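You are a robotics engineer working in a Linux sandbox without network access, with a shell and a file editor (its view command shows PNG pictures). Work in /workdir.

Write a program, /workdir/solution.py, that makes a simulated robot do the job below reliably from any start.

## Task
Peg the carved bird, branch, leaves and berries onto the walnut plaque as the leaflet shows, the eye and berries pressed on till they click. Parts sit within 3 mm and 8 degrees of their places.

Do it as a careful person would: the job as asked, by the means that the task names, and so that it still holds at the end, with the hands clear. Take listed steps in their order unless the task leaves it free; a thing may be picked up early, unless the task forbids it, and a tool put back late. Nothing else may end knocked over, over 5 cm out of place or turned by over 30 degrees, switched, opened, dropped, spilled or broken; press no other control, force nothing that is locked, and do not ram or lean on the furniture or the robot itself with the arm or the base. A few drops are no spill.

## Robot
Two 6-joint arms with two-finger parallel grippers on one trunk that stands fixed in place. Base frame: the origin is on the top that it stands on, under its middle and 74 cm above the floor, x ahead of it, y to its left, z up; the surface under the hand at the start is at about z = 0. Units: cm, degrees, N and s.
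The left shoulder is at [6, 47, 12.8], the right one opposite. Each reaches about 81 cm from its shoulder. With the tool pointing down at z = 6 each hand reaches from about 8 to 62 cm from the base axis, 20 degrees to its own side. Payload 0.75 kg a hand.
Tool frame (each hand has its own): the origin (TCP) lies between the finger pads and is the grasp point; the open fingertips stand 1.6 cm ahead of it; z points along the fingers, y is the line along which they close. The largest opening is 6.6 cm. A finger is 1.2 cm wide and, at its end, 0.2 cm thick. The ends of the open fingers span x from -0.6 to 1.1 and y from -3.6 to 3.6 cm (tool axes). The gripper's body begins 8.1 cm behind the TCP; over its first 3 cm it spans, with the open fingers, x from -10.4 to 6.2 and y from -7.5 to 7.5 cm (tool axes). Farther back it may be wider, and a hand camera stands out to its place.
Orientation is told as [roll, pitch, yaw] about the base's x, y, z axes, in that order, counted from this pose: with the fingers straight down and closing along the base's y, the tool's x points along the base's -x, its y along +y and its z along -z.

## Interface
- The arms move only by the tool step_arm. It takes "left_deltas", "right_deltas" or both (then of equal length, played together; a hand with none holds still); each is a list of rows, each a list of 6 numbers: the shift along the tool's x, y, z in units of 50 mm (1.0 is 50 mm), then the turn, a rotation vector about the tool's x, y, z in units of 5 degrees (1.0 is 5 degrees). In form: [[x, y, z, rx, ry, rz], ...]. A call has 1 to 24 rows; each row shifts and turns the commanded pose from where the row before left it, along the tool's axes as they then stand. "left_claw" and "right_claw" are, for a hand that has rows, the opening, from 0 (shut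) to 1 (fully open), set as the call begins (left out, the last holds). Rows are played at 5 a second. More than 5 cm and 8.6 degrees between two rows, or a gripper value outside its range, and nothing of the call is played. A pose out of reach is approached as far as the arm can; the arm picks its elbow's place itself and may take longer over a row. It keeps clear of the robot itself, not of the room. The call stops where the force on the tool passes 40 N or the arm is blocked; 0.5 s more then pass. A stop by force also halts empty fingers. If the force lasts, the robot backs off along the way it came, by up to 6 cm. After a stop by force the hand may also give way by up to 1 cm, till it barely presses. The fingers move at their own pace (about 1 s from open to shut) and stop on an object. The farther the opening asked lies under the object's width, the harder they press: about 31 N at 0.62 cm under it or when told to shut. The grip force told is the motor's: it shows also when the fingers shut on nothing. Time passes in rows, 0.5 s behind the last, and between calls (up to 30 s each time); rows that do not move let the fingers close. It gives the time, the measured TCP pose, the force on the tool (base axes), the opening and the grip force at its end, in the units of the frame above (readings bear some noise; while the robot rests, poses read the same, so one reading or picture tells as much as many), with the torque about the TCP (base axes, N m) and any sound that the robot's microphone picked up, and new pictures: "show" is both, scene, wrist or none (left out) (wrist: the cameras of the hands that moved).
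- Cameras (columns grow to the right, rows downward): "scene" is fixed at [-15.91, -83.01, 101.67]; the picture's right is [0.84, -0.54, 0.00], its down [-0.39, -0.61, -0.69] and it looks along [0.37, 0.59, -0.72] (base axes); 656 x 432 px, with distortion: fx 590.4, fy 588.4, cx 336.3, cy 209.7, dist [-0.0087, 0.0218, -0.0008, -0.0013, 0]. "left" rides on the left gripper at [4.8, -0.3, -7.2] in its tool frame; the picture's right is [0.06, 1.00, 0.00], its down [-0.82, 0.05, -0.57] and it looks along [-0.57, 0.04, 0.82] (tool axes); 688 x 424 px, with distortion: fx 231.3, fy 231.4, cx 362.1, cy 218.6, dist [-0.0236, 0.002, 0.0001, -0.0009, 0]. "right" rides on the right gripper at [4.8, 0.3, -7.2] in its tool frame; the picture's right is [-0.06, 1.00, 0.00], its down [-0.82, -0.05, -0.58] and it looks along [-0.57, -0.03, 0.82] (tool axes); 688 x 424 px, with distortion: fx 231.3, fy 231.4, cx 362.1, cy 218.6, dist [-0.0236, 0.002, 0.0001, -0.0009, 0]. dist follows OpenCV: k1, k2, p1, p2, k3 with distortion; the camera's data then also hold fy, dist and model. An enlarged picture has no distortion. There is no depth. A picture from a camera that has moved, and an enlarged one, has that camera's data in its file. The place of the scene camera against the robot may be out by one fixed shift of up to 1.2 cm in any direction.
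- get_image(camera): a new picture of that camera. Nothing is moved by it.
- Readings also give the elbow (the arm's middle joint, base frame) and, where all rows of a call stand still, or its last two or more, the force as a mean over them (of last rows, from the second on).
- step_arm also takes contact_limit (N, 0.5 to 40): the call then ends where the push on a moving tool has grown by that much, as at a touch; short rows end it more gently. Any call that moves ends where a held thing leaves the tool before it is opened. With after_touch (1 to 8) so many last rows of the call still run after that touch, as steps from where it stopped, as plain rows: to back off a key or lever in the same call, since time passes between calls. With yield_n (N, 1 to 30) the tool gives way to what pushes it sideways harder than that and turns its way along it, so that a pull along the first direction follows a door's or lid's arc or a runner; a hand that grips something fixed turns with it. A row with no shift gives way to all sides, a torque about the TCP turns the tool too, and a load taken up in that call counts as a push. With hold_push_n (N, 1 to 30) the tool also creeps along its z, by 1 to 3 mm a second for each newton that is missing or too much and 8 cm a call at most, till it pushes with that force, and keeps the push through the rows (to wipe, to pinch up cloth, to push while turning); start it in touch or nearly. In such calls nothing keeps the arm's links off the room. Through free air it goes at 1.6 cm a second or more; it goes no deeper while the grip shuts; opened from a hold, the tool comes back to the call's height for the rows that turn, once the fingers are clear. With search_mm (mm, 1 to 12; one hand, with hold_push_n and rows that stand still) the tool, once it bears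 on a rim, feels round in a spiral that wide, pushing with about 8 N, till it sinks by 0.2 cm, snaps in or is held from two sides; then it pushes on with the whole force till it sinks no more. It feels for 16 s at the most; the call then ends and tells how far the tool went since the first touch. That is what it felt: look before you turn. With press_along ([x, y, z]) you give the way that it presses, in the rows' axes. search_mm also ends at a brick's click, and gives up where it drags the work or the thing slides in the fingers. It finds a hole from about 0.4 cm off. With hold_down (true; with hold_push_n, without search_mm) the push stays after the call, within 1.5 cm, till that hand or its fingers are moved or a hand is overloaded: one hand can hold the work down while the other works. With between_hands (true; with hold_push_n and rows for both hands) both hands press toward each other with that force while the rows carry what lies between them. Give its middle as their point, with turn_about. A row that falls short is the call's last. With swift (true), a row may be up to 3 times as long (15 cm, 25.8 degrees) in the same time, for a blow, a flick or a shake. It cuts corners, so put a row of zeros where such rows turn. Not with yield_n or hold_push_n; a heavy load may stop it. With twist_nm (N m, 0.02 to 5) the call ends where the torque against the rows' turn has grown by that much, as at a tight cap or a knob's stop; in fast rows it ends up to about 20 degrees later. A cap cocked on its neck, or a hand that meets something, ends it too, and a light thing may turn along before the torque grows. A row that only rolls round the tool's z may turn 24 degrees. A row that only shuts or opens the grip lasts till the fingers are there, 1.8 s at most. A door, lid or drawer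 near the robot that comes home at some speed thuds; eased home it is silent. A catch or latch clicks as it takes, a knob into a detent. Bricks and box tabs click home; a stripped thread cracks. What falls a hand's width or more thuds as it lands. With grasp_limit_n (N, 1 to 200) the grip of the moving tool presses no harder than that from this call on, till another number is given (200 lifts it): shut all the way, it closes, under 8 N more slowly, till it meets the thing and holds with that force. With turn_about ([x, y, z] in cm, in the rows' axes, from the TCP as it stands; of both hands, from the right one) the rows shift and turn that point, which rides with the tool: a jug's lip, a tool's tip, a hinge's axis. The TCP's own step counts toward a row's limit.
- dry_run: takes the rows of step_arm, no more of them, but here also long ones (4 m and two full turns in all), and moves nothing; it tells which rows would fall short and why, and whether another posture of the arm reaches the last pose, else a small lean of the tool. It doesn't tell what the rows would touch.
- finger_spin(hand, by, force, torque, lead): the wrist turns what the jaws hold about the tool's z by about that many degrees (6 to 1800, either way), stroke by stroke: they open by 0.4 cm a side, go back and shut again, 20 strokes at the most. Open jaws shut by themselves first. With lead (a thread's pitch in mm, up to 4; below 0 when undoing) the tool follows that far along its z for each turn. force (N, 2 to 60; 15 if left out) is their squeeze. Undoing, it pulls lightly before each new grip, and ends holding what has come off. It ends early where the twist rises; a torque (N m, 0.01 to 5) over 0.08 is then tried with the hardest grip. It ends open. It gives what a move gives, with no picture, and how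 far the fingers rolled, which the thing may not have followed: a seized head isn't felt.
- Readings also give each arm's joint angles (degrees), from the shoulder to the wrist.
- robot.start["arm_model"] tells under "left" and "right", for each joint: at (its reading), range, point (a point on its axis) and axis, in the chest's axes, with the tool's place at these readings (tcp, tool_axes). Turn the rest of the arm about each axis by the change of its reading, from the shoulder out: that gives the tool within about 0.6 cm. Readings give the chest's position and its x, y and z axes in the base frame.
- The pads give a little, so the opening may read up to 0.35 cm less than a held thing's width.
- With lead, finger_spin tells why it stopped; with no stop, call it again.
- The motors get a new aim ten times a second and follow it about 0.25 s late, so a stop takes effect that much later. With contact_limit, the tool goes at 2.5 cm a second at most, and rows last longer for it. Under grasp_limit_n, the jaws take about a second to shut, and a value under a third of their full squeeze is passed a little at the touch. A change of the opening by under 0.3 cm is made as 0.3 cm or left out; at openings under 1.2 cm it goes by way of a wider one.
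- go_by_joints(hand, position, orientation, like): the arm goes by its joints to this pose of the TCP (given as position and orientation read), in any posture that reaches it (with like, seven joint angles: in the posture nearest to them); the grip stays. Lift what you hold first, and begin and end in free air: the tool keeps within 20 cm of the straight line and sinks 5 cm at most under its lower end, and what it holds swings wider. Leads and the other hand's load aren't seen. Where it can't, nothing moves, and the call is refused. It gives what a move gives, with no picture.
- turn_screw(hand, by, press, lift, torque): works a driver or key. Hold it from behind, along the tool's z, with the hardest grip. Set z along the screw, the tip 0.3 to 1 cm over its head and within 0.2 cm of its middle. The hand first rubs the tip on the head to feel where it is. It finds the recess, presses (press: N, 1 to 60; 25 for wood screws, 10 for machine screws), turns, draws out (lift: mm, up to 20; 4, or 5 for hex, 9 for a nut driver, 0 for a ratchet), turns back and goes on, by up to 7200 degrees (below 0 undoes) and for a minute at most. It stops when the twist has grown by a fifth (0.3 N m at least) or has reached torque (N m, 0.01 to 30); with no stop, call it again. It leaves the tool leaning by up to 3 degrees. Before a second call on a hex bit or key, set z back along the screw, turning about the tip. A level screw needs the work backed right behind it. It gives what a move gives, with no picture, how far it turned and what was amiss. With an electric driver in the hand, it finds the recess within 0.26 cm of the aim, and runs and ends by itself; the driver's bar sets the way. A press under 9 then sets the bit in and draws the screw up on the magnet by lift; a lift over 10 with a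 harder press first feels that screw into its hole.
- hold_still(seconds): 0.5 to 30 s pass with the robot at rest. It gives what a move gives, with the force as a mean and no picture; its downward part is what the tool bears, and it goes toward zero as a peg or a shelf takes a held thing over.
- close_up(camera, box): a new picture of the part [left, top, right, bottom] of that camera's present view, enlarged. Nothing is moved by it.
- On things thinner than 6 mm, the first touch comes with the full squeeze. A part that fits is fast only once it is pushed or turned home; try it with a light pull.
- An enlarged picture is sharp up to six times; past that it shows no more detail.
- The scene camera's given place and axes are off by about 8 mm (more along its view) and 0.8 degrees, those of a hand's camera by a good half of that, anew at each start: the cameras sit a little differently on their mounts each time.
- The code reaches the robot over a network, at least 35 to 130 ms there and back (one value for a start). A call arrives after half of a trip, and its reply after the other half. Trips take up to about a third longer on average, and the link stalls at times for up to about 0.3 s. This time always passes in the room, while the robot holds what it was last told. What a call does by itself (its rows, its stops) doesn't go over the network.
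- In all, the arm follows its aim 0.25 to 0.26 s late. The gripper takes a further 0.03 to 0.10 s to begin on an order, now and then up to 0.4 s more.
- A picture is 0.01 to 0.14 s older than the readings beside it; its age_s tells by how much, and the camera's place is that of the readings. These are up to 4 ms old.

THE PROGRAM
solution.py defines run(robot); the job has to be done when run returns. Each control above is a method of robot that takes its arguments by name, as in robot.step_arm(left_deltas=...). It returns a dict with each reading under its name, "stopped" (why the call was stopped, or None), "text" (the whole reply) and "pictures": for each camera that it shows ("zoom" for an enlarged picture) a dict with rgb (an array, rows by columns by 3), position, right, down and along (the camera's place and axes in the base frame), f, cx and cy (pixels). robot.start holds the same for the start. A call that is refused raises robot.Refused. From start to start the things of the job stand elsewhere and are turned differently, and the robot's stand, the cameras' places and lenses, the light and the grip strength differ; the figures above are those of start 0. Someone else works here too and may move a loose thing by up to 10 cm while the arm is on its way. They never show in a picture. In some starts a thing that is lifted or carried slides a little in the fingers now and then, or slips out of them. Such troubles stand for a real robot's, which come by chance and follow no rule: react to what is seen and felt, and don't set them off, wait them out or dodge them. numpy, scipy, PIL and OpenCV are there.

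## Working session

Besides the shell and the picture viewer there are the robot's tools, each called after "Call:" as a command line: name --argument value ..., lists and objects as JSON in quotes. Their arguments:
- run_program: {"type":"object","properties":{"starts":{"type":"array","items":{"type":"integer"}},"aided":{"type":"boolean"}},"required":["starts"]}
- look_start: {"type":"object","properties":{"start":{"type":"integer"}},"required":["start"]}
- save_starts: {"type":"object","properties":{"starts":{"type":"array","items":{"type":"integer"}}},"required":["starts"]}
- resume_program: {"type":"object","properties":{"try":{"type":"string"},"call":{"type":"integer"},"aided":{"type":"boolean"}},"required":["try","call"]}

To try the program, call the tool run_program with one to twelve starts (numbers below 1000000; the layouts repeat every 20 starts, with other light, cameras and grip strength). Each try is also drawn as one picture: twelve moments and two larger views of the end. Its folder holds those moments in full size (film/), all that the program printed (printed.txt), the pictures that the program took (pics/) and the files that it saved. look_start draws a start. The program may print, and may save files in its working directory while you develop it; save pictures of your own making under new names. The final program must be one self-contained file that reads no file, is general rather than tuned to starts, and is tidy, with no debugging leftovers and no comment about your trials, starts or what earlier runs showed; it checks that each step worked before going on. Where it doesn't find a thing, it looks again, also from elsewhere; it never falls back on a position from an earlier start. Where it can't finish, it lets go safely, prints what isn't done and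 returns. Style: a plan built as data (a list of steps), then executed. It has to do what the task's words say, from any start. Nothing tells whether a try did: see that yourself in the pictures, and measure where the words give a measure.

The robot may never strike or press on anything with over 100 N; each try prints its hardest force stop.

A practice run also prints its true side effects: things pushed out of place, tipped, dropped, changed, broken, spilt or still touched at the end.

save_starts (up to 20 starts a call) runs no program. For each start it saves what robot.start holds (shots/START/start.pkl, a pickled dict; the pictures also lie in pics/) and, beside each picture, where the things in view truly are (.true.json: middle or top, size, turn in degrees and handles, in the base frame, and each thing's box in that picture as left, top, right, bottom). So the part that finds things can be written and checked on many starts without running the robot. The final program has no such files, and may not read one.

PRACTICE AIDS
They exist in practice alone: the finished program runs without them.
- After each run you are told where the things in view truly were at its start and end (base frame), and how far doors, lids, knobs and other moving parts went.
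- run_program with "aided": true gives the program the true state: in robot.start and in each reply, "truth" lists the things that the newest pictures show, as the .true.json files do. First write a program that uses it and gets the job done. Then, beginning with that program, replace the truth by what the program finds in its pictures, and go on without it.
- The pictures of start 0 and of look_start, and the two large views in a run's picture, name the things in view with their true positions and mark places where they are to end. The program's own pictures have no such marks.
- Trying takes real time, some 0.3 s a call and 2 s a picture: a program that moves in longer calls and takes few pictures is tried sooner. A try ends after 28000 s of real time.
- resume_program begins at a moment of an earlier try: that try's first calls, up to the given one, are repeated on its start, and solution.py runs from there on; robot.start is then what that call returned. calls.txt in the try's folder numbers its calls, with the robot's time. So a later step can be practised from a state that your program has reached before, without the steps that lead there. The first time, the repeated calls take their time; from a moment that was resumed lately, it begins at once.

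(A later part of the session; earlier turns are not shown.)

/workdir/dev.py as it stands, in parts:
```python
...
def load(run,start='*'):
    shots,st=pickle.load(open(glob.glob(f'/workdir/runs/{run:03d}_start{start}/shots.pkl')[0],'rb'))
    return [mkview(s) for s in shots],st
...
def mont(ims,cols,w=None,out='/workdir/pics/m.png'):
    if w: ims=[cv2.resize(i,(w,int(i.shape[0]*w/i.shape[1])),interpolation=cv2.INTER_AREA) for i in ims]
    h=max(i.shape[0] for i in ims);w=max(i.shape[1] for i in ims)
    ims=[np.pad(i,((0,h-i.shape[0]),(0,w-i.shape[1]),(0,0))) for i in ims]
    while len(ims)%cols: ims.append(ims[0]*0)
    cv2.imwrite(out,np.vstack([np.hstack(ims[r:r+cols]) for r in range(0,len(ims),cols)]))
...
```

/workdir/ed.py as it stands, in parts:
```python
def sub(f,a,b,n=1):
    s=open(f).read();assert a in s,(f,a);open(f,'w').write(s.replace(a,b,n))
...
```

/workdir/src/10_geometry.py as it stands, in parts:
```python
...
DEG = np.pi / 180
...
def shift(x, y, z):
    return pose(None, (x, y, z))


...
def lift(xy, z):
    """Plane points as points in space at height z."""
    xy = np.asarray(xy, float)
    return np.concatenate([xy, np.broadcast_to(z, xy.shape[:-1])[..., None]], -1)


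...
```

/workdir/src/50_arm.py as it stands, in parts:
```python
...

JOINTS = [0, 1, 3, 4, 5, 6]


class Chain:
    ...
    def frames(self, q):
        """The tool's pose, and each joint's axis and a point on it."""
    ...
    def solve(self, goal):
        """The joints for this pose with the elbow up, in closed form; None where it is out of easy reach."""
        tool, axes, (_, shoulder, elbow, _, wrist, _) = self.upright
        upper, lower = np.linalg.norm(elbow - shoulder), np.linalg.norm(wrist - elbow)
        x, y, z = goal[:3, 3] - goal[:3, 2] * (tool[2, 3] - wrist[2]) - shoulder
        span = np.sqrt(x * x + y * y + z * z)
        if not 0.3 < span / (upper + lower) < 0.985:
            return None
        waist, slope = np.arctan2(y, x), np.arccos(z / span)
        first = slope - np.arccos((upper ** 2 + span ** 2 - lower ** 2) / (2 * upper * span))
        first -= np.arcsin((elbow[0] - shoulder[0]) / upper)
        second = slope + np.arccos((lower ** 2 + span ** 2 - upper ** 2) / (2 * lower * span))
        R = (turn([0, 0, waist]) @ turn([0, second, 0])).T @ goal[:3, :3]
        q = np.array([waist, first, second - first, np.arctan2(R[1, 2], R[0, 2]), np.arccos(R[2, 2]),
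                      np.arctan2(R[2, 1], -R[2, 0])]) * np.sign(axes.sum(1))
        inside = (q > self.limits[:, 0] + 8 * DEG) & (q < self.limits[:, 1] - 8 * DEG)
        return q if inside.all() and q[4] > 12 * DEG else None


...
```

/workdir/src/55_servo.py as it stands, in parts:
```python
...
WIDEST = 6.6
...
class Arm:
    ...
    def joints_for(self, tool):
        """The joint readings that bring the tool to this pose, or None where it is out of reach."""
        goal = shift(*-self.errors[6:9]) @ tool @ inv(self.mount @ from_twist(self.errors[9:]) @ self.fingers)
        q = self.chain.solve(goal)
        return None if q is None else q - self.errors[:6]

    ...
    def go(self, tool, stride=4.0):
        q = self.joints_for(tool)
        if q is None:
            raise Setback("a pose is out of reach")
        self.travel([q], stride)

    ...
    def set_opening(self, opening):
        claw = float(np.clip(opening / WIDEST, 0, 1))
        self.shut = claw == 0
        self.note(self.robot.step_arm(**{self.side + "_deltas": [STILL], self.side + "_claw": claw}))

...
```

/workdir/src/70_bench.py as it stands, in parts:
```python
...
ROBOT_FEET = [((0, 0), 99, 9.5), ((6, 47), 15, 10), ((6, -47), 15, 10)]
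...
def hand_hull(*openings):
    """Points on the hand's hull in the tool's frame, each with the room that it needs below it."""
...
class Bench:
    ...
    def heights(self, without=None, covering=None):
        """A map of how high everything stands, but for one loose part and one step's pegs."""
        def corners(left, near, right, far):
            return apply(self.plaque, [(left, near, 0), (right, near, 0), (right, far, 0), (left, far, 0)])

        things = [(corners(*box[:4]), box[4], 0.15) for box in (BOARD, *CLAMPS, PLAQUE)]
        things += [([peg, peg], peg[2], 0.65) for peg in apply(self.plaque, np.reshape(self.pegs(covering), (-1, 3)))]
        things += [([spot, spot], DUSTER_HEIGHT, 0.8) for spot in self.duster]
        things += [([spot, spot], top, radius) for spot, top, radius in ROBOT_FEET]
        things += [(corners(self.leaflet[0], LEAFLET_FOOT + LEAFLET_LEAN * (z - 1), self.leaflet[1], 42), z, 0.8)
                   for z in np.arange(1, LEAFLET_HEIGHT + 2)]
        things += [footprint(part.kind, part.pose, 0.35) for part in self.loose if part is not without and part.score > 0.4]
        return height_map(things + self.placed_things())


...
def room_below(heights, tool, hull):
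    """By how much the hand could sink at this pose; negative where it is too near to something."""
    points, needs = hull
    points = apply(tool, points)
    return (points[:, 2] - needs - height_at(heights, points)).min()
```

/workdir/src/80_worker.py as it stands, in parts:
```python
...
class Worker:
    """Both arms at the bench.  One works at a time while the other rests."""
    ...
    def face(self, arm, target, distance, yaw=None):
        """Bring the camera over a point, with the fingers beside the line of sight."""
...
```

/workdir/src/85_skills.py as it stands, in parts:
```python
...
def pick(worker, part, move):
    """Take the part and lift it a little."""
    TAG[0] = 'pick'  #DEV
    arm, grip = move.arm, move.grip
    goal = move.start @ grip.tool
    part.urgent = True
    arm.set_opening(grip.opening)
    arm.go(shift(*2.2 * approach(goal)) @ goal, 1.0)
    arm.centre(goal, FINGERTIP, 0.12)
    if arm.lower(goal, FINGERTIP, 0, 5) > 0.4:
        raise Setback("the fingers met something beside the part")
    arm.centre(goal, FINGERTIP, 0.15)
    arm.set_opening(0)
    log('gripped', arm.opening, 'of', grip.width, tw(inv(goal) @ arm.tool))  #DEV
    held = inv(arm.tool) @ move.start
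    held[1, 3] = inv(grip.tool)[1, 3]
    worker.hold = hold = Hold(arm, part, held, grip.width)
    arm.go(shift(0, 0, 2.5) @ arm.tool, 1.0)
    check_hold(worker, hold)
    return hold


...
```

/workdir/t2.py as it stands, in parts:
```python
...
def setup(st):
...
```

```bash
cd /workdir && cat src/30_view.py src/35_fingers.py src/60_calibration.py; cat dev.py sh.py t2.py ed.py; ls runs | tail -8
```

```text
# -------------------------------------------------------------------------------------- pictures

# A tone is (log red/green, log green/blue, log green): shade changes only the last of the three.
MAT_TONE = np.array([-0.08, 0.11, 4.9])


class View:
    """An undistorted picture with the camera's pose as the robot reads it."""

    def __init__(self, picture):
        self.rgb = picture["rgb"].astype(np.float32)
        red, green, blue = np.moveaxis(np.log(self.rgb + 8), -1, 0)
        self.tones = np.dstack([red - green, green - blue, green])
        self.mat = MAT_TONE
        self.f = picture["f"]
        self.centre = np.array([picture["cx"], picture["cy"]])
        axes = np.array([picture["right"], picture["down"], picture["along"]]).T
        self.read = pose(Rotation.from_matrix(axes).as_matrix(), picture["position"])
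        self.camera = self.read
        self.hidden = np.zeros(self.rgb.shape[:2], np.uint8)

    def project(self, points):
        """Pixels of points that are given in the camera's frame."""
        return points[..., :2] / np.maximum(points[..., 2:], 0.5) * self.f + self.centre

    def ground(self, pixels, z):
        """Where the rays through these pixels meet the level z."""
        rays = lift((np.asarray(pixels) - self.centre) / self.f, 1.0) @ self.camera[:3, :3].T
        return self.camera[:3, 3] + rays * (z - self.camera[2, 3]) / np.minimum(rays[..., 2:], -1e-3)

    def toward(self, point, z):
        """Where the ray through this point meets the level z."""
        eye = self.camera[:3, 3]
        return point + (eye - point) * (z - point[2]) / (eye[2] - point[2])

    def shows(self, pixels, mask=None, margin=3):
        height, width = self.hidden.shape
        inside = ((pixels > margin) & (pixels < [width - 1 - margin, height - 1 - margin])).all(-1)
        column, row = np.moveaxis(np.where(inside[..., None], pixels + 0.5, 0).astype(int), -1, 0)
        return inside & ((self.hidden if mask is None else mask)[row, column] == 0)


def sample(image, pixels):
    if not pixels.size:
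        return np.zeros(pixels.shape[:-1] + image.shape[2:], np.float32)
    pixels = pixels.astype(np.float32)
    return cv2.remap(image, pixels[..., 0], pixels[..., 1], cv2.INTER_CUBIC, borderMode=cv2.BORDER_REPLICATE)


def grown(mask, pixels):
    return cv2.dilate(mask, np.ones((2 * pixels + 1,) * 2, np.uint8))


def peak(profiles, score):
    """The best-scoring local maximum of each profile: its place in samples and its score."""
    inner = profiles[:, 1:-1]
    score = np.where((inner >= profiles[:, :-2]) & (inner >= profiles[:, 2:]), score[:, 1:-1], -1)
    rows, best = np.arange(len(profiles)), score.argmax(1) + 1
    before, at, after = (profiles[rows, best + k] for k in (-1, 0, 1))
    return best + np.clip(0.5 * (before - after) / (before - 2 * at + after - 1e-9), -0.5, 0.5), score.max(1)


def image_normals(view, T, points, tangents):
    pixels = view.project(apply(T, points))
    along = unit(view.project(apply(T, points + 0.01 * tangents)) - pixels)
    return pixels, along[:, ::-1] * [1, -1]


@dataclass
class Matches:
    """Model points, and for each the line in the picture on which it was found."""
    points: np.ndarray
    pixels: np.ndarray
    normals: np.ndarray
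    sigmas: np.ndarray

    @staticmethod
    def join(groups):
        return Matches(*(np.concatenate([getattr(g, name) for g in groups])
                         for name in ("points", "pixels", "normals", "sigmas")))

    def errors(self, view, T):
        return ((self.pixels - view.project(apply(T, self.points))) * self.normals).sum(1)


def solve_pose(view, T, matches, prior, prior_weight, scale):
    """Robust least squares for a model's pose in the camera's frame; gives it with its information."""
    for _ in range(4):
        X = apply(T, matches.points)
        slope = np.c_[matches.normals, -(matches.normals * X[:, :2]).sum(1) / X[:, 2]] * view.f / X[:, 2:]
        slope = slope @ T[:3, :3]
        J = np.c_[slope, np.cross(matches.points, slope)]
        errors = matches.errors(view, T)
        weights = 1 / (matches.sigmas ** 2 * (1 + (errors / scale) ** 2) ** 2 * max(scale, 1) ** 2)
        information = J.T @ (J * weights[:, None])
        pull = J.T @ (weights * errors) + prior_weight @ twist(inv(T) @ prior)
        T = T @ from_twist(np.linalg.solve(information + prior_weight, pull))
    return T, information


def pose_weight(position, tilt, yaw=None):
    """Information matrix of a pose that is known to within these amounts."""
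    return np.diag(1 / np.r_[np.broadcast_to(position, 3), tilt, tilt, yaw or tilt] ** 2)


# ------------------------------------------------------------------------------ seeing the plaque

def plaque_lines(covered=()):
    """Start, end and width of each inlaid line that no part lies on."""
    lines = [(a, b, 0.2) for twig in TWIGS for a, b in zip(twig, twig[1:])]
    for name, outline in INLAYS.items():
        if name not in covered:
            lines += [(a, b, 0.07) for a, b in zip(outline, np.roll(outline, -1, 0))]
    return [(np.array(a), np.array(b), width) for a, b, width in lines]


def line_samples(lines, step=0.2):
    rows = []
    for a, b, width in lines:
        length = np.linalg.norm(b - a)
        rows += [(*(a + (b - a) * t / length), 0, *unit(b - a), 0, width) for t in np.arange(0.15, length - 0.15, step)]
    rows = np.array(rows)
    return rows[:, :3], rows[:, 3:6], rows[:, 6]


def match_lines(view, T, samples, reach, mask=None):
    """Look for the bright inlay within reach of each sample; also tells how many samples were in view."""
    points, tangents, widths = samples
    seen = view.shows(view.project(apply(T, points)), mask, 6) & (apply(T, points)[:, 2] > 1)
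    points, tangents, widths = points[seen], tangents[seen], widths[seen]
    if not len(points):
        return Matches(points, np.zeros((0, 2)), np.zeros((0, 2)), widths), 0
    across = np.cross(UP, tangents)
    offsets = np.arange(-reach - 0.26, reach + 0.27, 0.02)
    strip = points[:, None] + across[:, None] * offsets[:, None]
    light = sum(sample(view.rgb[..., 1], view.project(apply(T, strip + k * tangents[:, None])))
                for k in (-0.06, 0, 0.06))
    light = np.log(np.maximum(light, 0) + 20)
    narrow, broad = (gaussian_filter1d(light, sigma, axis=1) for sigma in (1.5, 3))
    middle = np.where(widths[:, None] < 0.1, narrow, broad)[:, 12:-12]
    place, contrast = peak(middle, middle - np.maximum(narrow[:, :-24], narrow[:, 24:]))
    found = points + across * (offsets[12] + 0.02 * place)[:, None]
    pixels, normals = image_normals(view, T, found, tangents)
    good = contrast > 0.2
    return Matches(points[good], pixels[good], normals[good], np.full(good.sum(), 0.7)), len(points)


def search_plaque(view, around, span, yaws):
    """Template search for the inlay pattern in the levelled picture; gives a score and the plaque's pose."""
    scale = 8
    steps = np.arange(-span * scale, span * scale) / scale
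    grid = lift(np.stack(np.meshgrid(steps + around[0], steps + around[1]), -1), PLAQUE_TOP)
    X = apply(inv(view.camera), grid)
    pixels = view.project(X)
    light = np.log(view.rgb[..., 1] + 10)
    ridges = np.minimum(cv2.morphologyEx(light, cv2.MORPH_TOPHAT, np.ones((9, 9))), 0.4)
    ridges = sample(cv2.GaussianBlur(ridges, (0, 0), 1), pixels) * (view.shows(pixels) & (X[..., 2] > 1))
    ridges = cv2.GaussianBlur(ridges.astype(np.float32), (0, 0), 1.2)
    ridges -= cv2.GaussianBlur(ridges, (0, 0), 4)
    half, best = 13 * scale, (-np.inf,)
    for yaw in yaws:
        for size in (0.94, 1.0, 1.06):
            template = np.zeros((2 * half + 1,) * 2, np.float32)
            for a, b, _ in plaque_lines():
                ends = apply(flat_pose(0, 0, 0, yaw), lift([a, b], 0))[:, :2] * size * scale + half
                cv2.line(template, *map(tuple, np.rint(ends * 16).astype(int)), 1, 1, cv2.LINE_8, 4)
            template = cv2.GaussianBlur(template, (0, 0), 1)
            _, score, _, corner = cv2.minMaxLoc(cv2.matchTemplate(ridges, template / template.sum(), cv2.TM_CCORR))
            best = max(best, (score, yaw, size, corner))
    score, yaw, size, corner = best
    centre = lift((np.array(corner) + half) / scale - span + around[:2], PLAQUE_TOP)
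    eye = view.camera[:3, 3]
    return score, flat_pose(*(eye + (centre - eye) / size), yaw)


def fit_plaque(view, T, weight, reaches=(0.6, 0.5, 0.35, 0.2, 0.12, 0.1)):
    """Refine the bare plaque's pose in the camera's frame; gives it, its information and the share of lines found."""
    samples, prior = line_samples(plaque_lines()), T
    for reach in reaches:
        matches, count = match_lines(view, T, samples, reach)
        T, information = solve_pose(view, T, matches, prior, weight, max(1, 0.5 * reach * view.f / T[2, 3]))
    return T, information, (abs(matches.errors(view, T)) < 1).sum() / max(count, 100)


# ----------------------------------------------------------------------------- seeing the fingers
# One finger's outline as its own camera sees it, in the tool's frame, y counted from its pad.

FINGER = np.array([(1.273, 1.137, -0.5), (0.858, 0.159, 1.655), (0.858, 0, 1.655), (-0.147, 0, 1.66),
                   (-0.926, 0.217, -0.5)])
FINGERTIP = np.array([0.355, 0, 1.655])


def finger_outlines(outline, opening):
    return [((outline + [0, opening / 2, 0]) * [1, side, 1])[::side] for side in (1, -1)]


def finger_mask(view, T, opening):
    outline = FINGER.copy()
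    outline[[0, 4]] += 2.8 * (FINGER[[0, 4]] - FINGER[[1, 3]])
    mask = np.zeros_like(view.hidden)
    for corners in finger_outlines(outline, opening):
        cv2.fillPoly(mask, [np.rint(view.project(apply(T, corners))).astype(np.int32)], 1)
    return grown(mask, int(1.5 + view.f / 200))


def fit_fingers(view, T, opening):
    """Refine the tool's pose in the camera's frame; gives it and the share of the outline found."""
    edges = [(a + (b - a) * t, unit(b - a)) for corners in finger_outlines(FINGER, opening)
             for a, b in zip(corners, corners[1:]) if np.linalg.norm(b - a) > 0.5 for t in np.linspace(0.1, 0.9, 12)]
    points, tangents = map(np.array, zip(*edges))
    prior, light = T, view.rgb.mean(2)
    for reach in (70, 50, 30, 15, 8, 4, 3):
        pixels, normals = image_normals(view, T, points, tangents)
        offsets = np.arange(-reach - 4, reach + 4.1, 0.5)
        profiles = sample(light, pixels[:, None] + normals[:, None] * offsets[:, None])
        fall = -gaussian_filter1d(profiles, 2, axis=1, order=1)
        place, contrast = peak(fall, fall / (gaussian_filter1d(profiles, 2, axis=1) + 10))
        pixels = pixels + normals * (offsets[0] + 0.5 * place)[:, None]
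        good = (contrast > 0.04) & view.shows(pixels, np.zeros_like(view.hidden))
        matches = Matches(points[good], pixels[good], normals[good], np.full(good.sum(), 1.5))
        T, _ = solve_pose(view, T, matches, prior, pose_weight(0.6, 0.2 * DEG), max(1, reach / 2))
    return T, (abs(matches.errors(view, T)) < 1.5).sum() / len(points)


# ------------------------------------------------------------------------------------ calibration

# Spread of an arm's errors: six joint offsets, the shift of its foot, the twist of its camera's mount.
ERROR_SPREAD = np.r_[np.radians([0.5, 0.2, 0.2, 2, 2, 3]), 0.5, 0.2, 0.1, 0.3, 0.35, 0.6, np.radians([0.25] * 3)]
# Hand poses for looking at the plaque: shift from its middle, yaw and pitch, for the left hand.
PLAQUE_LOOKS = [(0, 3, 12, 0, 0), (0, 4, 9, -90, 0), (0, 4, 9, -170, 0), (-4, 8, 9, -60, -30), (-3, 10, 7, -70, 25),
                (-2, 6, 9, 70, 15), (-3, 3, 9, -10, -25)]


def adjust(arms, plaque, sightings):
    """Fit the arms' errors and the plaque's place to the sightings; gives the plaque's pose."""
    def residuals(x):
        place = flat_pose(x[0], x[1], PLAQUE_TOP, x[2])
        errors = dict(zip(arms, x[3:].reshape(-1, 15) * ERROR_SPREAD))
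        return np.concatenate([x[3:]] + [
            whiten @ twist(inv(arm.camera_at(q, errors[arm]) @ seen) @ place) for arm, q, seen, whiten in sightings])

    start = np.concatenate([[*plaque[:2, 3], yaw_of(plaque)]] + [arm.errors / ERROR_SPREAD for arm in arms])
    x = least_squares(residuals, start, loss="soft_l1", f_scale=3, max_nfev=15).x
    for arm, errors in zip(arms, x[3:].reshape(-1, 15)):
        arm.errors = errors * ERROR_SPREAD
    return flat_pose(x[0], x[1], PLAQUE_TOP, x[2])


def sight_plaque(arm, around, span, yaws):
    """The plaque's pose in the camera's frame and its information, or None."""
    view = arm.look()
    _, rough = search_plaque(view, around, span, yaws)
    seen, information, share = fit_plaque(view, inv(view.camera) @ rough, pose_weight(2, 6 * DEG))
    return (seen, information) if share > 0.5 else None


def find_fingers(arm):
    """Find out where the fingers stand before the camera."""
    tips = np.concatenate(finger_outlines(FINGER, arm.opening))
    fingers, share = fit_fingers(arm.look(apply(arm.tool, tips), 0.8), arm.fingers, arm.opening)
    log('fingers', share, twist(inv(arm.fingers) @ fingers))  #DEV
    if share > 0.5:
        arm.fingers = fingers


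def rest_pose(arm):
    return hand_pose([26, 38 * arm.sign, 22])


def calibrate(arms):
    """Find the plaque, and learn from views of it how far each arm's readings are off."""
    for arm in arms:
        find_fingers(arm)
        arm.go(rest_pose(arm))
    plaque, sightings = None, []
    for arm in arms:
        for x, y, z, yaw, pitch in PLAQUE_LOOKS:
            middle = np.array([32, 0, PLAQUE_TOP]) if plaque is None else plaque[:3, 3]
            arm.go(hand_pose(middle + [x, y * arm.sign, z], yaw * arm.sign * DEG, pitch * DEG))
            if plaque is None:
                sighting = sight_plaque(arm, middle[:2], 26, np.radians(np.arange(0, 360, 3)))
            else:
                sighting = sight_plaque(arm, middle[:2], 18, yaw_of(plaque) + np.radians(np.arange(-12, 13, 2)))
            if sighting:
                seen, information = sighting
                spread = np.linalg.inv(information) + np.linalg.inv(pose_weight(0.03, 0.1 * DEG))
                sightings.append((arm, arm.q, seen, np.linalg.inv(np.linalg.cholesky(spread))))
                plaque = adjust(arms, arm.camera @ seen if plaque is None else plaque, sightings)
        arm.go(rest_pose(arm))
        if sum(sighting[0] is arm for sighting in sightings) < 4:
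            raise Failure("the plaque was not seen")
    for arm,q,seen,w in sightings*VERBOSE: print(arm.side,np.round(twist(inv(arm.camera_at(q,arm.errors)@seen)@plaque)/np.repeat([1,DEG],3),2))  #DEV
    if VERBOSE: print(np.round(plaque[:2,3],2),yaw_of(plaque)/DEG,[np.round(a.errors/ERROR_SPREAD,1) for a in arms])  #DEV
    return plaque
import glob,pickle,sys,time
for _f in sorted(glob.glob('/workdir/src/*.py')): exec(compile(open(_f).read(),_f,'exec'))
from scipy.optimize import least_squares
np.set_printoptions(precision=3,suppress=True,linewidth=200)
VERBOSE=0
def log(*a): print(*a)
PLQ=flat_pose(32.7,0,3.0,-90*DEG)
def mkview(s):
    p=dict(s);p['rgb']=cv2.imdecode(s['rgb'],1)[...,::-1];v=View(p);v.s=s;v.tag=s.get('tag');v.hand=s.get('hand')
    if 'mat' in s: v.mat=s['mat']
    if 'camera' in s: v.camera=s['camera'];v.hidden=finger_mask(v,s['fingers'],s['opening'])
    return v
def load(run,start='*'):
    shots,st=pickle.load(open(glob.glob(f'/workdir/runs/{run:03d}_start{start}/shots.pkl')[0],'rb'))
    return [mkview(s) for s in shots],st
def bgr(v): return np.ascontiguousarray(v.rgb[...,::-1].astype('u1'))
def mont(ims,cols,w=None,out='/workdir/pics/m.png'):
    if w: ims=[cv2.resize(i,(w,int(i.shape[0]*w/i.shape[1])),interpolation=cv2.INTER_AREA) for i in ims]
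    h=max(i.shape[0] for i in ims);w=max(i.shape[1] for i in ims)
    ims=[np.pad(i,((0,h-i.shape[0]),(0,w-i.shape[1]),(0,0))) for i in ims]
    while len(ims)%cols: ims.append(ims[0]*0)
    cv2.imwrite(out,np.vstack([np.hstack(ims[r:r+cols]) for r in range(0,len(ims),cols)]))
def dots(im,px,c=(0,255,255),k=1,r=1):
    for u in px:
        if np.isfinite(u).all() and abs(u).max()<5000: cv2.circle(im,tuple(np.rint(((u+.5)*k-.5)*16).astype(int)),int(r*16),c,-1,cv2.LINE_AA,4)
def locate(v):
    sc,P=search_plaque(v,[32.7,0],16,np.radians(np.arange(-102,-77,2)))
    T,info,sh=fit_plaque(v,inv(v.camera)@P,pose_weight(2,6*DEG));v.camera=PLQ@inv(T);return sh
NAMES={'carved branch':BRANCH,'carved tail':TAIL,'carved bird body':BODY,'carved wing':WING,'carved leaf':LEAF,'eye bead':EYE,'wooden berry':BERRY}
import json
def truths(st): return [t for t in json.load(open(f'/workdir/shots/{st%20}/pics/000_scene.true.json'))['things'] if t['name'] in NAMES]
def setmat(v):
    g=lift(np.stack(np.meshgrid(np.arange(21,52,.5),np.arange(-35,35,.5)),-1),1.2);X=apply(inv(v.camera),g);px=v.project(X)
    t=sample(v.tones,px)[v.shows(px)&(X[...,2]>1)];t=t[(abs(t[:,0]+.08)<.08)&(abs(t[:,1]-.11)<.13)]
    if len(t)>30: v.mat=np.median(t,0)
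def allowed(g):
    x,y=g[...,0],g[...,1];return ~((abs(x-32.7)<11)&(abs(y)<14.5))&~((x>53.5)&(abs(y+2)<24))&(np.hypot(x,y)>9)
"""sh.py run start idx... : shows shots with their fits"""
from dev import *
KN={k.name:k for k in KINDS}
def overlay(v,r=None):
    im=bgr(v)
    for name,T in v.s.get('fits',[]):
        if name=='plaque':
            p=line_samples(plaque_lines(),.3)[0];X=apply(T,p);dots(im,v.project(X)[X[:,2]>1],(255,0,255),r=r or 1)
        else:
            ix,u,n,o=KN[name].shape.edges(v,T);dots(im,u[o],r=r or 1.5);dots(im,u[~o],(255,255,0),r=r or 1.5)
    return im
if __name__=='__main__':
    vs,_=load(int(sys.argv[1]),sys.argv[2]);ix=[]
    for a in sys.argv[3:]:
        ix+=list(range(int(a.split('-')[0]),int(a.split('-')[-1])+1))
    ims=[]
    for i in ix:
        im=overlay(vs[i]);cv2.putText(im,f's{i}',(4,26),0,.9,(255,255,255),2);ims.append(im)
    n=len(ix);cols=min(n,2 if n<5 else 3 if n<10 else 4);mont(ims,cols,min(688,1400//cols))
from dev import *
import types
def odd(*a): pass
import dev; dev.odd=odd
class R: pass
def setup(st):
    r=R();r.start=pickle.load(open(f'shots/{st}/start.pkl','rb'))
    arms=[Arm(r,s) for s in('left','right')]
    b=Bench(PLQ);T=json.load(open(f'/workdir/shots/{st%20}/pics/000_scene.true.json'))['things']
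    y=([t['centre'][1] for t in T if t['name']=='leaflet']+[0])[0];b.leaflet=(-y-21.3,-y+21.3)
    for t in T:
        if t['name']=='duster' and 'centre' in t:
            c=np.array(t['centre'][:2]);b.duster=np.array([[*(c+[i,j]),0] for i in range(-6,7) for j in range(-6,7) if i*i+j*j<40])
    for t in truths(st):
        k=NAMES[t['name']];PL={'branch':BRANCH_PLACE,'tail':TAIL_PLACE,'body':BODY_PLACE,'wing':WING_PLACE}.get(k.name,np.eye(4))
        c=np.array(t['centre'],float);tilt=t['tilt']*DEG;Rz=turn([0,0,t['yaw']*DEG])
        if t['tilt']>80: Rm=Rz@turn([tilt,0,0])@PL[:3,:3]
        elif t['tilt']: Rm=turn(tilt*np.array([-1,0,0] if c[1]>35 else [0,-1,0]))@Rz@PL[:3,:3]
        else: Rm=Rz@PL[:3,:3]
        if k is BODY: c-=0.35*Rm[:,2]
        cc=apply(PL,k.shape.corners);mid=apply(inv(PL),(cc.min(0)+cc.max(0))/2)
        P=pose(Rm,c)@shift(*-mid)
        if t['tilt'] in(0,180) or t['tilt']>80: P[2,3]+=max(0,round(t['foot_top_z'][0]/1.2))*1.2-apply(P,k.shape.corners)[:,2].min()
        else: P[2,3]+=max(0,-apply(P,k.shape.corners)[:,2].min())
        b.loose.append(Part(k,P))
    return arms,b
def where(kind,T): return f'{np.round(apply(T,kind.shape.middle),1)} y{np.arctan2(T[1,0],T[0,0])/DEG:.0f} t{tilt_of(T)/DEG:.0f}'
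if __name__=='__main__':
  for k in KINDS: print(k.name,len(pegging_grips(k)),len(moving_grips(k,0)),len(end_grips(k)))
  for st in map(int,sys.argv[1:]):
    arms,b=setup(st);out=[];t0=time.time()
    for step in PLAN:
        if not [p for p in b.loose if p.kind is step.kind]: out.append('missing '+step.name);b.placed[step.name]=Part(step.kind,b.place_of(step));continue
        part=[p for p in b.loose if p.kind is step.kind][0];s=''
        for n in range(5):
            w=where(part.kind,part.pose);m=Planner(arms,b,part,step).next_move()
            if m is None: s+=f' NONE {w}';break
            s+=f' {m.arm.side[0]}{m.cost:.1f}'
            if m.final: break
            part.pose=levelled(part.kind,m.end);r=roll_of(m.end)
            if abs(np.arctan2(m.end[2,1],m.end[2,2])/DEG-r)%180>1: part.pose=m.end@pose(turn([r*DEG-np.arctan2(m.end[2,1],m.end[2,2]),0,0]));part.pose[2,3]+=1.2-apply(part.pose,part.kind.shape.corners)[:,2].min()
        if n or m is None or m.cost>4: out.append(step.name+s)
        b.loose.remove(part);b.placed[step.name]=Part(step.kind,b.place_of(step))
    print(st,f'{time.time()-t0:.0f}s','; '.join(out),flush=True)
def sub(f,a,b,n=1):
    s=open(f).read();assert a in s,(f,a);open(f,'w').write(s.replace(a,b,n))
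def between(f,a,b,new):
    s=open(f).read();i=s.index(a);j=s.index(b,i) if b else len(s);open(f,'w').write(s[:i]+new+s[j:])
900_start0
900_start1
900_start13
900_start16
900_start2
900_start34
900_start7
900_start9
```

```bash
cd /workdir && ls runs | tr '\n' ' '; ls runs/025_start9; grep -n -i "leant\|REPLY\|SETBACK\|GAVE" runs/025_start9/printed.txt | cut -c1-330 | head -20; sed -n 120,132p runs/025_start9/calls.txt | cut -c1-200; python3 - <<'E'
import json
T=json.load(open('/workdir/shots/9/pics/000_scene.true.json'))
for t in T['things']:
    if t['name'] not in('carved leaf','wooden berry'): print({k:v for k,v in t.items() if k in('name','centre','size','yaw','top')})
E
```

```text
002_start4 003_start6 004_start6 005_start6 006_start6 007_start0 007_start1 007_start13 007_start16 007_start2 007_start34 007_start7 007_start9 008_start0 008_start1 008_start2 009_start0 009_start1 010_start0 011_start2 011_start7 012_start6 013_start2 014_start2 015_start2 016_start2 017_start0 018_start0 019_start0 020_start0 021_start0 022_start0 023_start0 024_start10 025_start10 025_start12 025_start9 900_start0 900_start1 900_start13 900_start16 900_start2 900_start34 900_start7 900_start9 calls.txt
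film
film.png
pics
printed.txt
shots.pkl
solution.py
20:[127 s36 166s] REPLY stopped in row 10 (left hand): the arm was blocked (upper arm on something outside); the commanded pose is now the measured one ['the left upper arm leant on something, up to 52 N', 'hardest press of base, trunk or arm so far: 45 N', 'stops so far: 1', 'stopped in row 10 (left hand): the arm was blocked (
21:[127 s36 166s] SETBACK the arm was stopped
22:[128 s36 168s] REPLY stopped in row 5 (left hand): the arm was blocked (upper arm on something outside); the commanded pose is now the measured one ['the left upper arm leant on something, up to 45 N', 'hardest press of base, trunk or arm so far: 45 N', 'stops so far: 2', 'stopped in row 5 (left hand): the arm was blocked (up
24:[129 s36 170s] REPLY stopped in row 5 (left hand): the arm was blocked (upper arm on something outside); the commanded pose is now the measured one ['the left upper arm leant on something, up to 48 N', 'hardest press of base, trunk or arm so far: 48 N', 'stops so far: 3', 'stopped in row 5 (left hand): the arm was blocked (up
26:[130 s36 171s] REPLY stopped in row 5 (left hand): the arm was blocked (upper arm on something outside); the commanded pose is now the measured one ['the left upper arm leant on something, up to 46 N', 'hardest press of base, trunk or arm so far: 48 N', 'stops so far: 4', 'stopped in row 5 (left hand): the arm was blocked (up
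28:[130 s36 171s] GAVE UP tail the hand cannot get clear
29:[131 s36 173s] REPLY None ['hardest press of base, trunk or arm so far: 48 N', 'stops so far: 4']
32:[133 s37 177s] REPLY None ['hardest press of base, trunk or arm so far: 48 N', 'stops so far: 4']
34:[135 s38 178s] REPLY None ['hardest press of base, trunk or arm so far: 48 N', 'stops so far: 4']
35:[136 s38 179s] REPLY None ['hardest press of base, trunk or arm so far: 48 N', 'stops so far: 4']
36:[137 s38 180s] REPLY None ['hardest press of base, trunk or arm so far: 48 N', 'stops so far: 4']
37:[138 s38 181s] REPLY None ['hardest press of base, trunk or arm so far: 48 N', 'stops so far: 4']
38:[139 s38 182s] REPLY None ['hardest press of base, trunk or arm so far: 48 N', 'stops so far: 4']
39:[140 s38 182s] REPLY None ['hardest press of base, trunk or arm so far: 48 N', 'stops so far: 4']
40:[141 s38 183s] REPLY None ['hardest press of base, trunk or arm so far: 48 N', 'stops so far: 4']
41:[142 s38 184s] REPLY None ['hardest press of base, trunk or arm so far: 48 N', 'stops so far: 4']
42:[143 s38 185s] REPLY None ['hardest press of base, trunk or arm so far: 48 N', 'stops so far: 4']
43:[144 s38 185s] REPLY None ['hardest press of base, trunk or arm so far: 48 N', 'stops so far: 4']
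44:[145 s38 186s] REPLY None ['hardest press of base, trunk or arm so far: 48 N', 'stops so far: 4']
45:[146 s38 187s] REPLY None ['hardest press of base, trunk or arm so far: 48 N', 'stops so far: 4']
120 160.4 s step_arm
121 162.4 s step_arm
122 163.6 s step_arm
123 163.6 s close_up
124 163.8 s close_up
125 166.3 s step_arm
126 167.9 s step_arm
127 169.7 s step_arm
128 171.2 s step_arm
129 172.8 s step_arm
130 172.9 s close_up
131 176.8 s step_arm
132 176.9 s close_up
{'name': 'carved branch', 'centre': [47.4, 1.1, 2.0], 'size': [11.4, 3.5, 1.6], 'yaw': -98.0}
{'name': 'carved bird body', 'centre': [27.3, 21.3, 2.4], 'size': [6.4, 9.1, 2.3], 'yaw': -107.0}
{'name': 'carved tail', 'centre': [17.7, 31.6, 0.8], 'size': [3.9, 5.0, 1.5], 'yaw': 27.0}
{'name': 'carved wing', 'centre': [49.4, 22.3, 1.9], 'size': [3.3, 5.2, 1.4], 'yaw': -61.0}
{'name': 'eye bead', 'centre': [37.4, 16.7, 1.7], 'size': [1.0, 1.0, 1.0], 'yaw': 13.0}
{'name': 'walnut plaque', 'centre': [32.7, 0.0, 2.6], 'size': [26.0, 19.0, 2.7], 'yaw': -90.0}
{'name': 'bird plaque project board', 'centre': [36.2, 0.0, 1.0], 'size': [72.0, 32.0, 2.0], 'yaw': -90.0}
{'name': 'leaflet', 'centre': [64.1, 0.9, 13.3], 'size': [42.0, 19.3, 26.5], 'yaw': -91.0}
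```

View /workdir/shots/9/pics/000_scene.png

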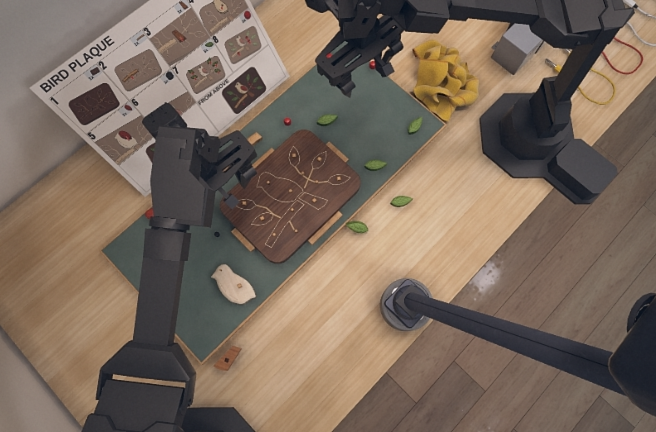

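```bash
cd /workdir && cat > t.py <<'E'
from t2 import *
arms,b=setup(9);a=arms[0]
vs,st=load(25,'9')
for i in range(34,40): print(i,vs[i].tag,vs[i].hand,np.round(vs[i].s['q']/DEG),np.round(a.chain.frames(vs[i].s['q'])[2][2],1))
print(np.degrees(a.chain.limits),a.chain.upright[2])
# all shots: distribution of q[1] and elbow
for run,s in((25,'9'),(25,'10'),(25,'12'),(23,'0')):
    vs,_=load(run,s)
    for side,arm in zip(('left','right'),arms):
        Q=np.array([v.s['q'] for v in vs if v.hand==side]);E=np.array([arm.chain.frames(q)[2][2] for q in Q])
        i=Q[:,1].argmin();print(run,s,side,np.round(Q[i]/DEG),np.round(E[i],1),'max|y|',np.round(abs(E[:,1]).max(),1))
# the pose aimed at
import types
w=Worker(arms,b);w.fly=lambda arm,goal,*k:print(np.round(arm.joints_for(goal)/DEG),np.round(arm.chain.frames(arm.joints_for(goal))[2][2],1));w.use=lambda a:0
a.q=vs[0].s['q']
vs,st=load(25,'9');a.q=[v for v in vs[:37] if v.hand=='left'][-1].s['q']
w.face(a,np.array([17.7,31.6,.8]),17)
E
python3 t.py; grep -n "elbow" runs/025_start9/printed.txt | head -3 | cut -c1-300; ls runs/025_start9/film
```

```text
34 peg left [ 57.  18. 101.  12.  43. 151.] [14.  34.6 39.6]
35 verify left [ 57.  16. 100.  12.  46. 150.] [13.7 35.1 39.9]
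36 verify left [ 57.  16. 100.  12.  46. 150.] [13.7 35.1 39.9]
37 inspect left [ 44. -15. 125.   5.  62. 152.] [ 4.5 48.5 43.3]
38 over left [ 52.   3. 119.  -1.  58.  60.] [10.7 41.1 42.5]
39 pick left [ 52.   4. 120.  -1.  57.  61.] [11.  40.6 42.3]
[[-175.  175.]
 [-104.   70.]
 [   2.  178.]
 [-175.  175.]
 [-105.  126.]
 [-175.  175.]] [[ 6.    47.     8.01 ]
 [ 6.    47.    12.81 ]
 [11.956 47.005 42.81 ]
 [11.953 47.003 62.812]
 [11.956 46.998 72.809]
 [11.953 47.001 83.28 ]]
25 9 left [ 44. -15. 125.   5.  62. 152.] [ 4.5 48.5 43.3] max|y| 48.5
25 9 right [ 41. -12. 136.   1.  54. 121.] [  5.7 -47.2  43.4] max|y| 47.2
25 10 left [ 53.  -9. 133.   2.  58.   5.] [ 6.7 46.2 43.4] max|y| 46.2
25 10 right [ 50. -24. 142.  10.  53. 135.] [  1.6 -52.3  42.6] max|y| 52.3
25 12 left [ 25. -25. 124.   8.  89.  26.] [-0.4 50.  42.6] max|y| 50.0
25 12 right [ 28. -25. 126.   4.  88.  28.] [ -0.7 -50.5  42.5] max|y| 50.5
23 0 left [ 45. -21. 129.  10.  63. 132.] [ 2.3 50.7 42.9] max|y| 50.7
23 0 right [ 53. -10. 101.  10.  93.  55.] [  6.4 -46.5  43.4] max|y| 46.5
[ 51. -32. 143.  -0.  68. 156.] [-0.8 55.3 41.5]
00_0s.png
01_29s.png
02_74s.png
03_102s.png
04_128s.png
05_159s.png
06_218s.png
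07_277s.png
08_349s.png
09_432s.png
10_593s.png
11_680s.png
```

```bash
cd /workdir && cat > t.py <<'E'
from dev import *
ims=[]
for st in range(20):
    s=pickle.load(open(f'shots/{st}/start.pkl','rb'));p=s['pictures']['scene']
    sc=3;xs=np.arange(90,-25,-1/sc);ys=np.arange(90,-90,-1/sc)
    G=np.stack(np.meshgrid(xs,ys,indexing='ij'),-1);G=lift(G,0)
    R=np.array([p['right'],p['down'],p['along']]);X=(G-p['position'])@R.T
    px=(X[...,:2]/X[...,2:]*p['f']+[p['cx'],p['cy']]).astype('f4')
    im=cv2.remap(np.ascontiguousarray(p['rgb'][...,::-1]),px[...,0],px[...,1],cv2.INTER_LINEAR)
    for y in(60,-60): cv2.line(im,(int((90-y)*sc),0),(int((90-y)*sc),400),(0,0,255),1)
    cv2.putText(im,str(st),(4,26),0,.9,(255,255,0),2);ims.append(im)
mont(ims,4,400)
E
python3 t.py
```

```text
(no output)
```

View /workdir/pics/m.png

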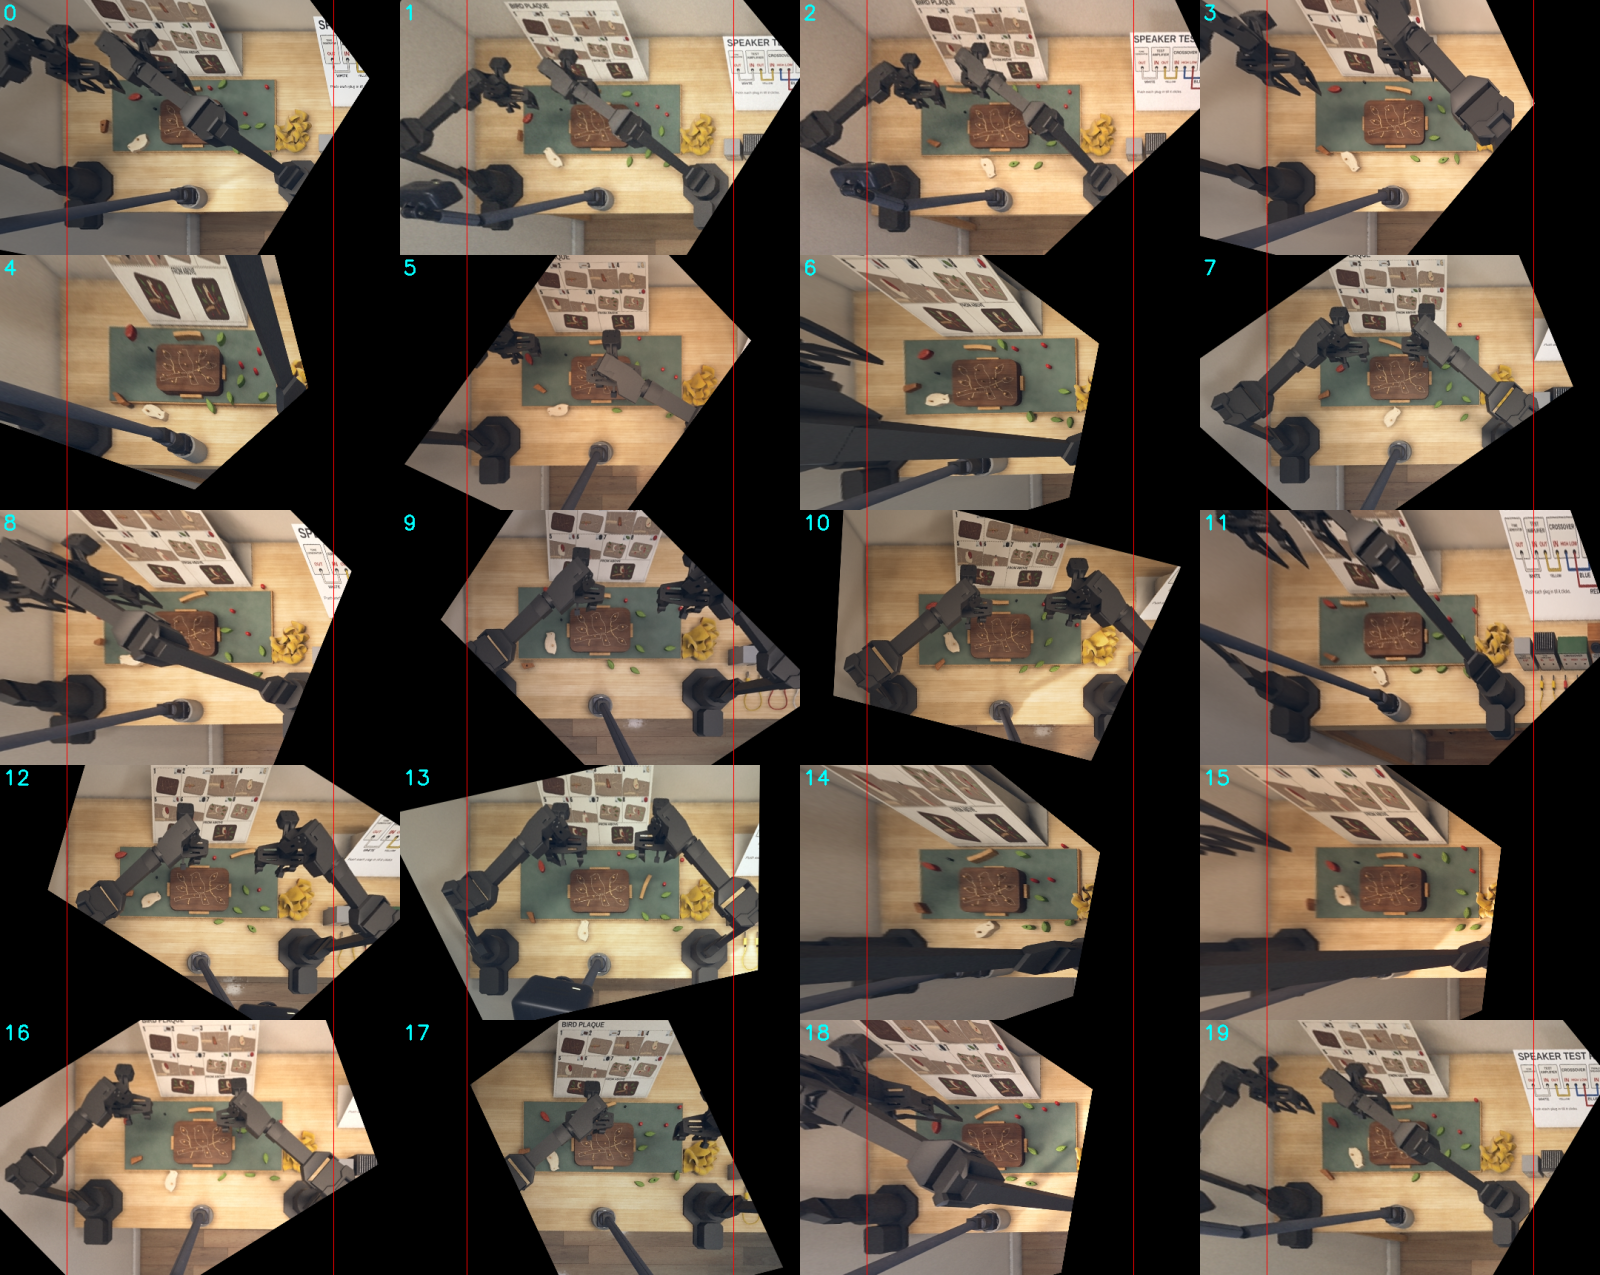

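```bash
cd /workdir && python3 - <<'E'
from ed import *
sub('src/50_arm.py','JOINTS = [0, 1, 3, 4, 5, 6]\n','JOINTS = [0, 1, 3, 4, 5, 6]\nSIDE_BOUND = 55.0    # beyond this y stand a wall and other people\'s things\n')
sub('src/50_arm.py','''        return q if inside.all() and q[4] > 12 * DEG else None''','''        outward = abs(shoulder[1] + upper * np.sin(first) * np.sin(waist))
        return q if inside.all() and q[4] > 12 * DEG and outward < SIDE_BOUND else None''')
sub('src/70_bench.py','''        things += [([spot, spot], top, radius) for spot, top, radius in ROBOT_FEET]
''','''        things += [([spot, spot], top, radius) for spot, top, radius in ROBOT_FEET]
        things += [([(-20, y), (90, y)], 99, 12) for y in (SIDE_BOUND + 14, -SIDE_BOUND - 14)]
''')
sub('src/85_skills.py','''                arm.go(shift(0, 0, 2.5) @ arm.tool, 1.0)
                arm.set_opening(WIDEST)
            return''','''                if room_below(worker.bench.heights(), arm.tool, hand_hull(WIDEST)) < 1:
                    arm.go(shift(0, 0, 2.5) @ arm.tool, 1.0)
                arm.set_opening(WIDEST)
            return''')
E
grep -n "s12[0-9] \|s13[0-6] " runs/025_start12/printed.txt | grep -v "REPLY None\|steer" | cut -c1-200; python3 sh.py 25 12 119-127
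```

```text
170:[632 s120 652s] track leaf 0.62 [ 0.  -0.5 -0.2]mm [ 0.  -0.1  0.1]deg
171:[632 s120 652s] slid? 0.52 [-0.1 -1.2  0.1]mm [ 0.3 -0.1 -0.3]deg
172:[634 s121 658s] track leaf 0.83 [-0.  0.  0.]mm [ 0. -0.  0.]deg
173:[639 s121 663s] set down 0.08 [-12.3 -17.7   9.7]
174:[645 s122 669s] inspect 0.56 leaf at [ 27.7 -21.8   2.7] yaw -0 tilt 87
175:[647 s123 671s] inspect 0.61 leaf at [ 27.7 -21.8   2.6] yaw -0 tilt 86
176:[647 s123 671s] MOVE leaf 4 3.83 right leaf at [ 27.5 -21.1   2.1] yaw 0 tilt 10 [  0.  -10.4  19.4]mm [-97.5  97.5  45.5]deg 6.11
177:[649 s124 674s] track leaf 0.46 [0.9 1.5 0.2]mm [-3.8  0.7  0.6]deg
178:[659 s124 684s] gripped 4.75 of 4.91 [-0.  -1.1 -0.1]mm [ 0.6 -0.2  0.9]deg
179:[661 s125 686s] track leaf 0.54 [ 1.6  6.6 -1.5]mm [ 3.4  1.  -0.9]deg
180:[661 s125 686s] slid? 0.49 [-0.2  2.1 -0.4]mm [-0.2  2.1  2.2]deg
181:[663 s126 691s] track leaf 0.35 [-0.4 -0.   0.1]mm [ 0.   0.3 -0.3]deg
182:[663 s126 691s] slid? 0.48 [-3.   1.7  0. ]mm [-3.5 -1.8 -9.4]deg
183:[663 s126 691s] SETBACK the part was not seen between the fingers
184:[670 s126 699s] set down -0.06 [-0.9  0.5  9.8]
185:[676 s127 709s] inspect 1.2 leaf at [ 27.3 -21.7   2.1] yaw -2 tilt 180
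186:[676 s127 709s] MOVE leaf 4 1.89 right leaf at [ 27.5 -21.9   2.4] yaw 0 tilt 100 [ 0.   5.3 -5.8]mm [ 31.3 -31.3  86. ]deg 6.11
187:[678 s128 713s] track leaf 0.85 [-0.2  0.5  0.9]mm [ 0.  -0.  -0.1]deg
188:[691 s128 725s] gripped 4.79 of 4.91 [0.2 0.2 0.3]mm [ 0.3 -0.1  0.3]deg
189:[693 s129 727s] track leaf 0.79 [ 0.  -0.1 -0.1]mm [ 0.1 -0.   0. ]deg
190:[695 s130 732s] track leaf 0.83 [ 0.  -0.1  0.1]mm [-0.   0.  -0.1]deg
191:[699 s130 736s] set down 0.08 [-2.8  0.8  8.5]
192:[705 s131 743s] inspect 0.58 leaf at [ 27.7 -21.7   2.7] yaw 0 tilt 86
193:[707 s132 746s] inspect 0.6 leaf at [ 27.7 -21.8   2.6] yaw -0 tilt 86
194:[707 s132 746s] MOVE leaf 4 3.84 right leaf at [ 27.5 -21.1   2.1] yaw 0 tilt 10 [  0.  -10.4  19.4]mm [-97.5  97.5  45.5]deg 6.11
195:[709 s133 749s] track leaf 0.45 [0.7 1.7 0.6]mm [-3.5  0.6 -0.4]deg
196:[722 s133 761s] gripped 4.75 of 4.91 [-0.1 -0.6  0.2]mm [ 0.5 -0.   0.1]deg
197:[724 s134 763s] track leaf 0.37 [ 2.3 -0.2 -0.3]mm [-0.   2.2 -1.9]deg
198:[724 s134 763s] slid? 0.5 [ 1.7  3.3 -1. ]mm [ 0.1  3.9 12. ]deg
199:[724 s134 763s] SETBACK the part was not seen between the fingers
200:[731 s134 771s] set down 0.12 [ -8.  -15.7  11.1]
201:[737 s135 778s] inspect 0.57 leaf at [ 27.2 -20.9   3.2] yaw 43 tilt 90
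202:[739 s136 780s] inspect 0.47 leaf at [ 27.1 -20.9   2.9] yaw -137 tilt 89
```

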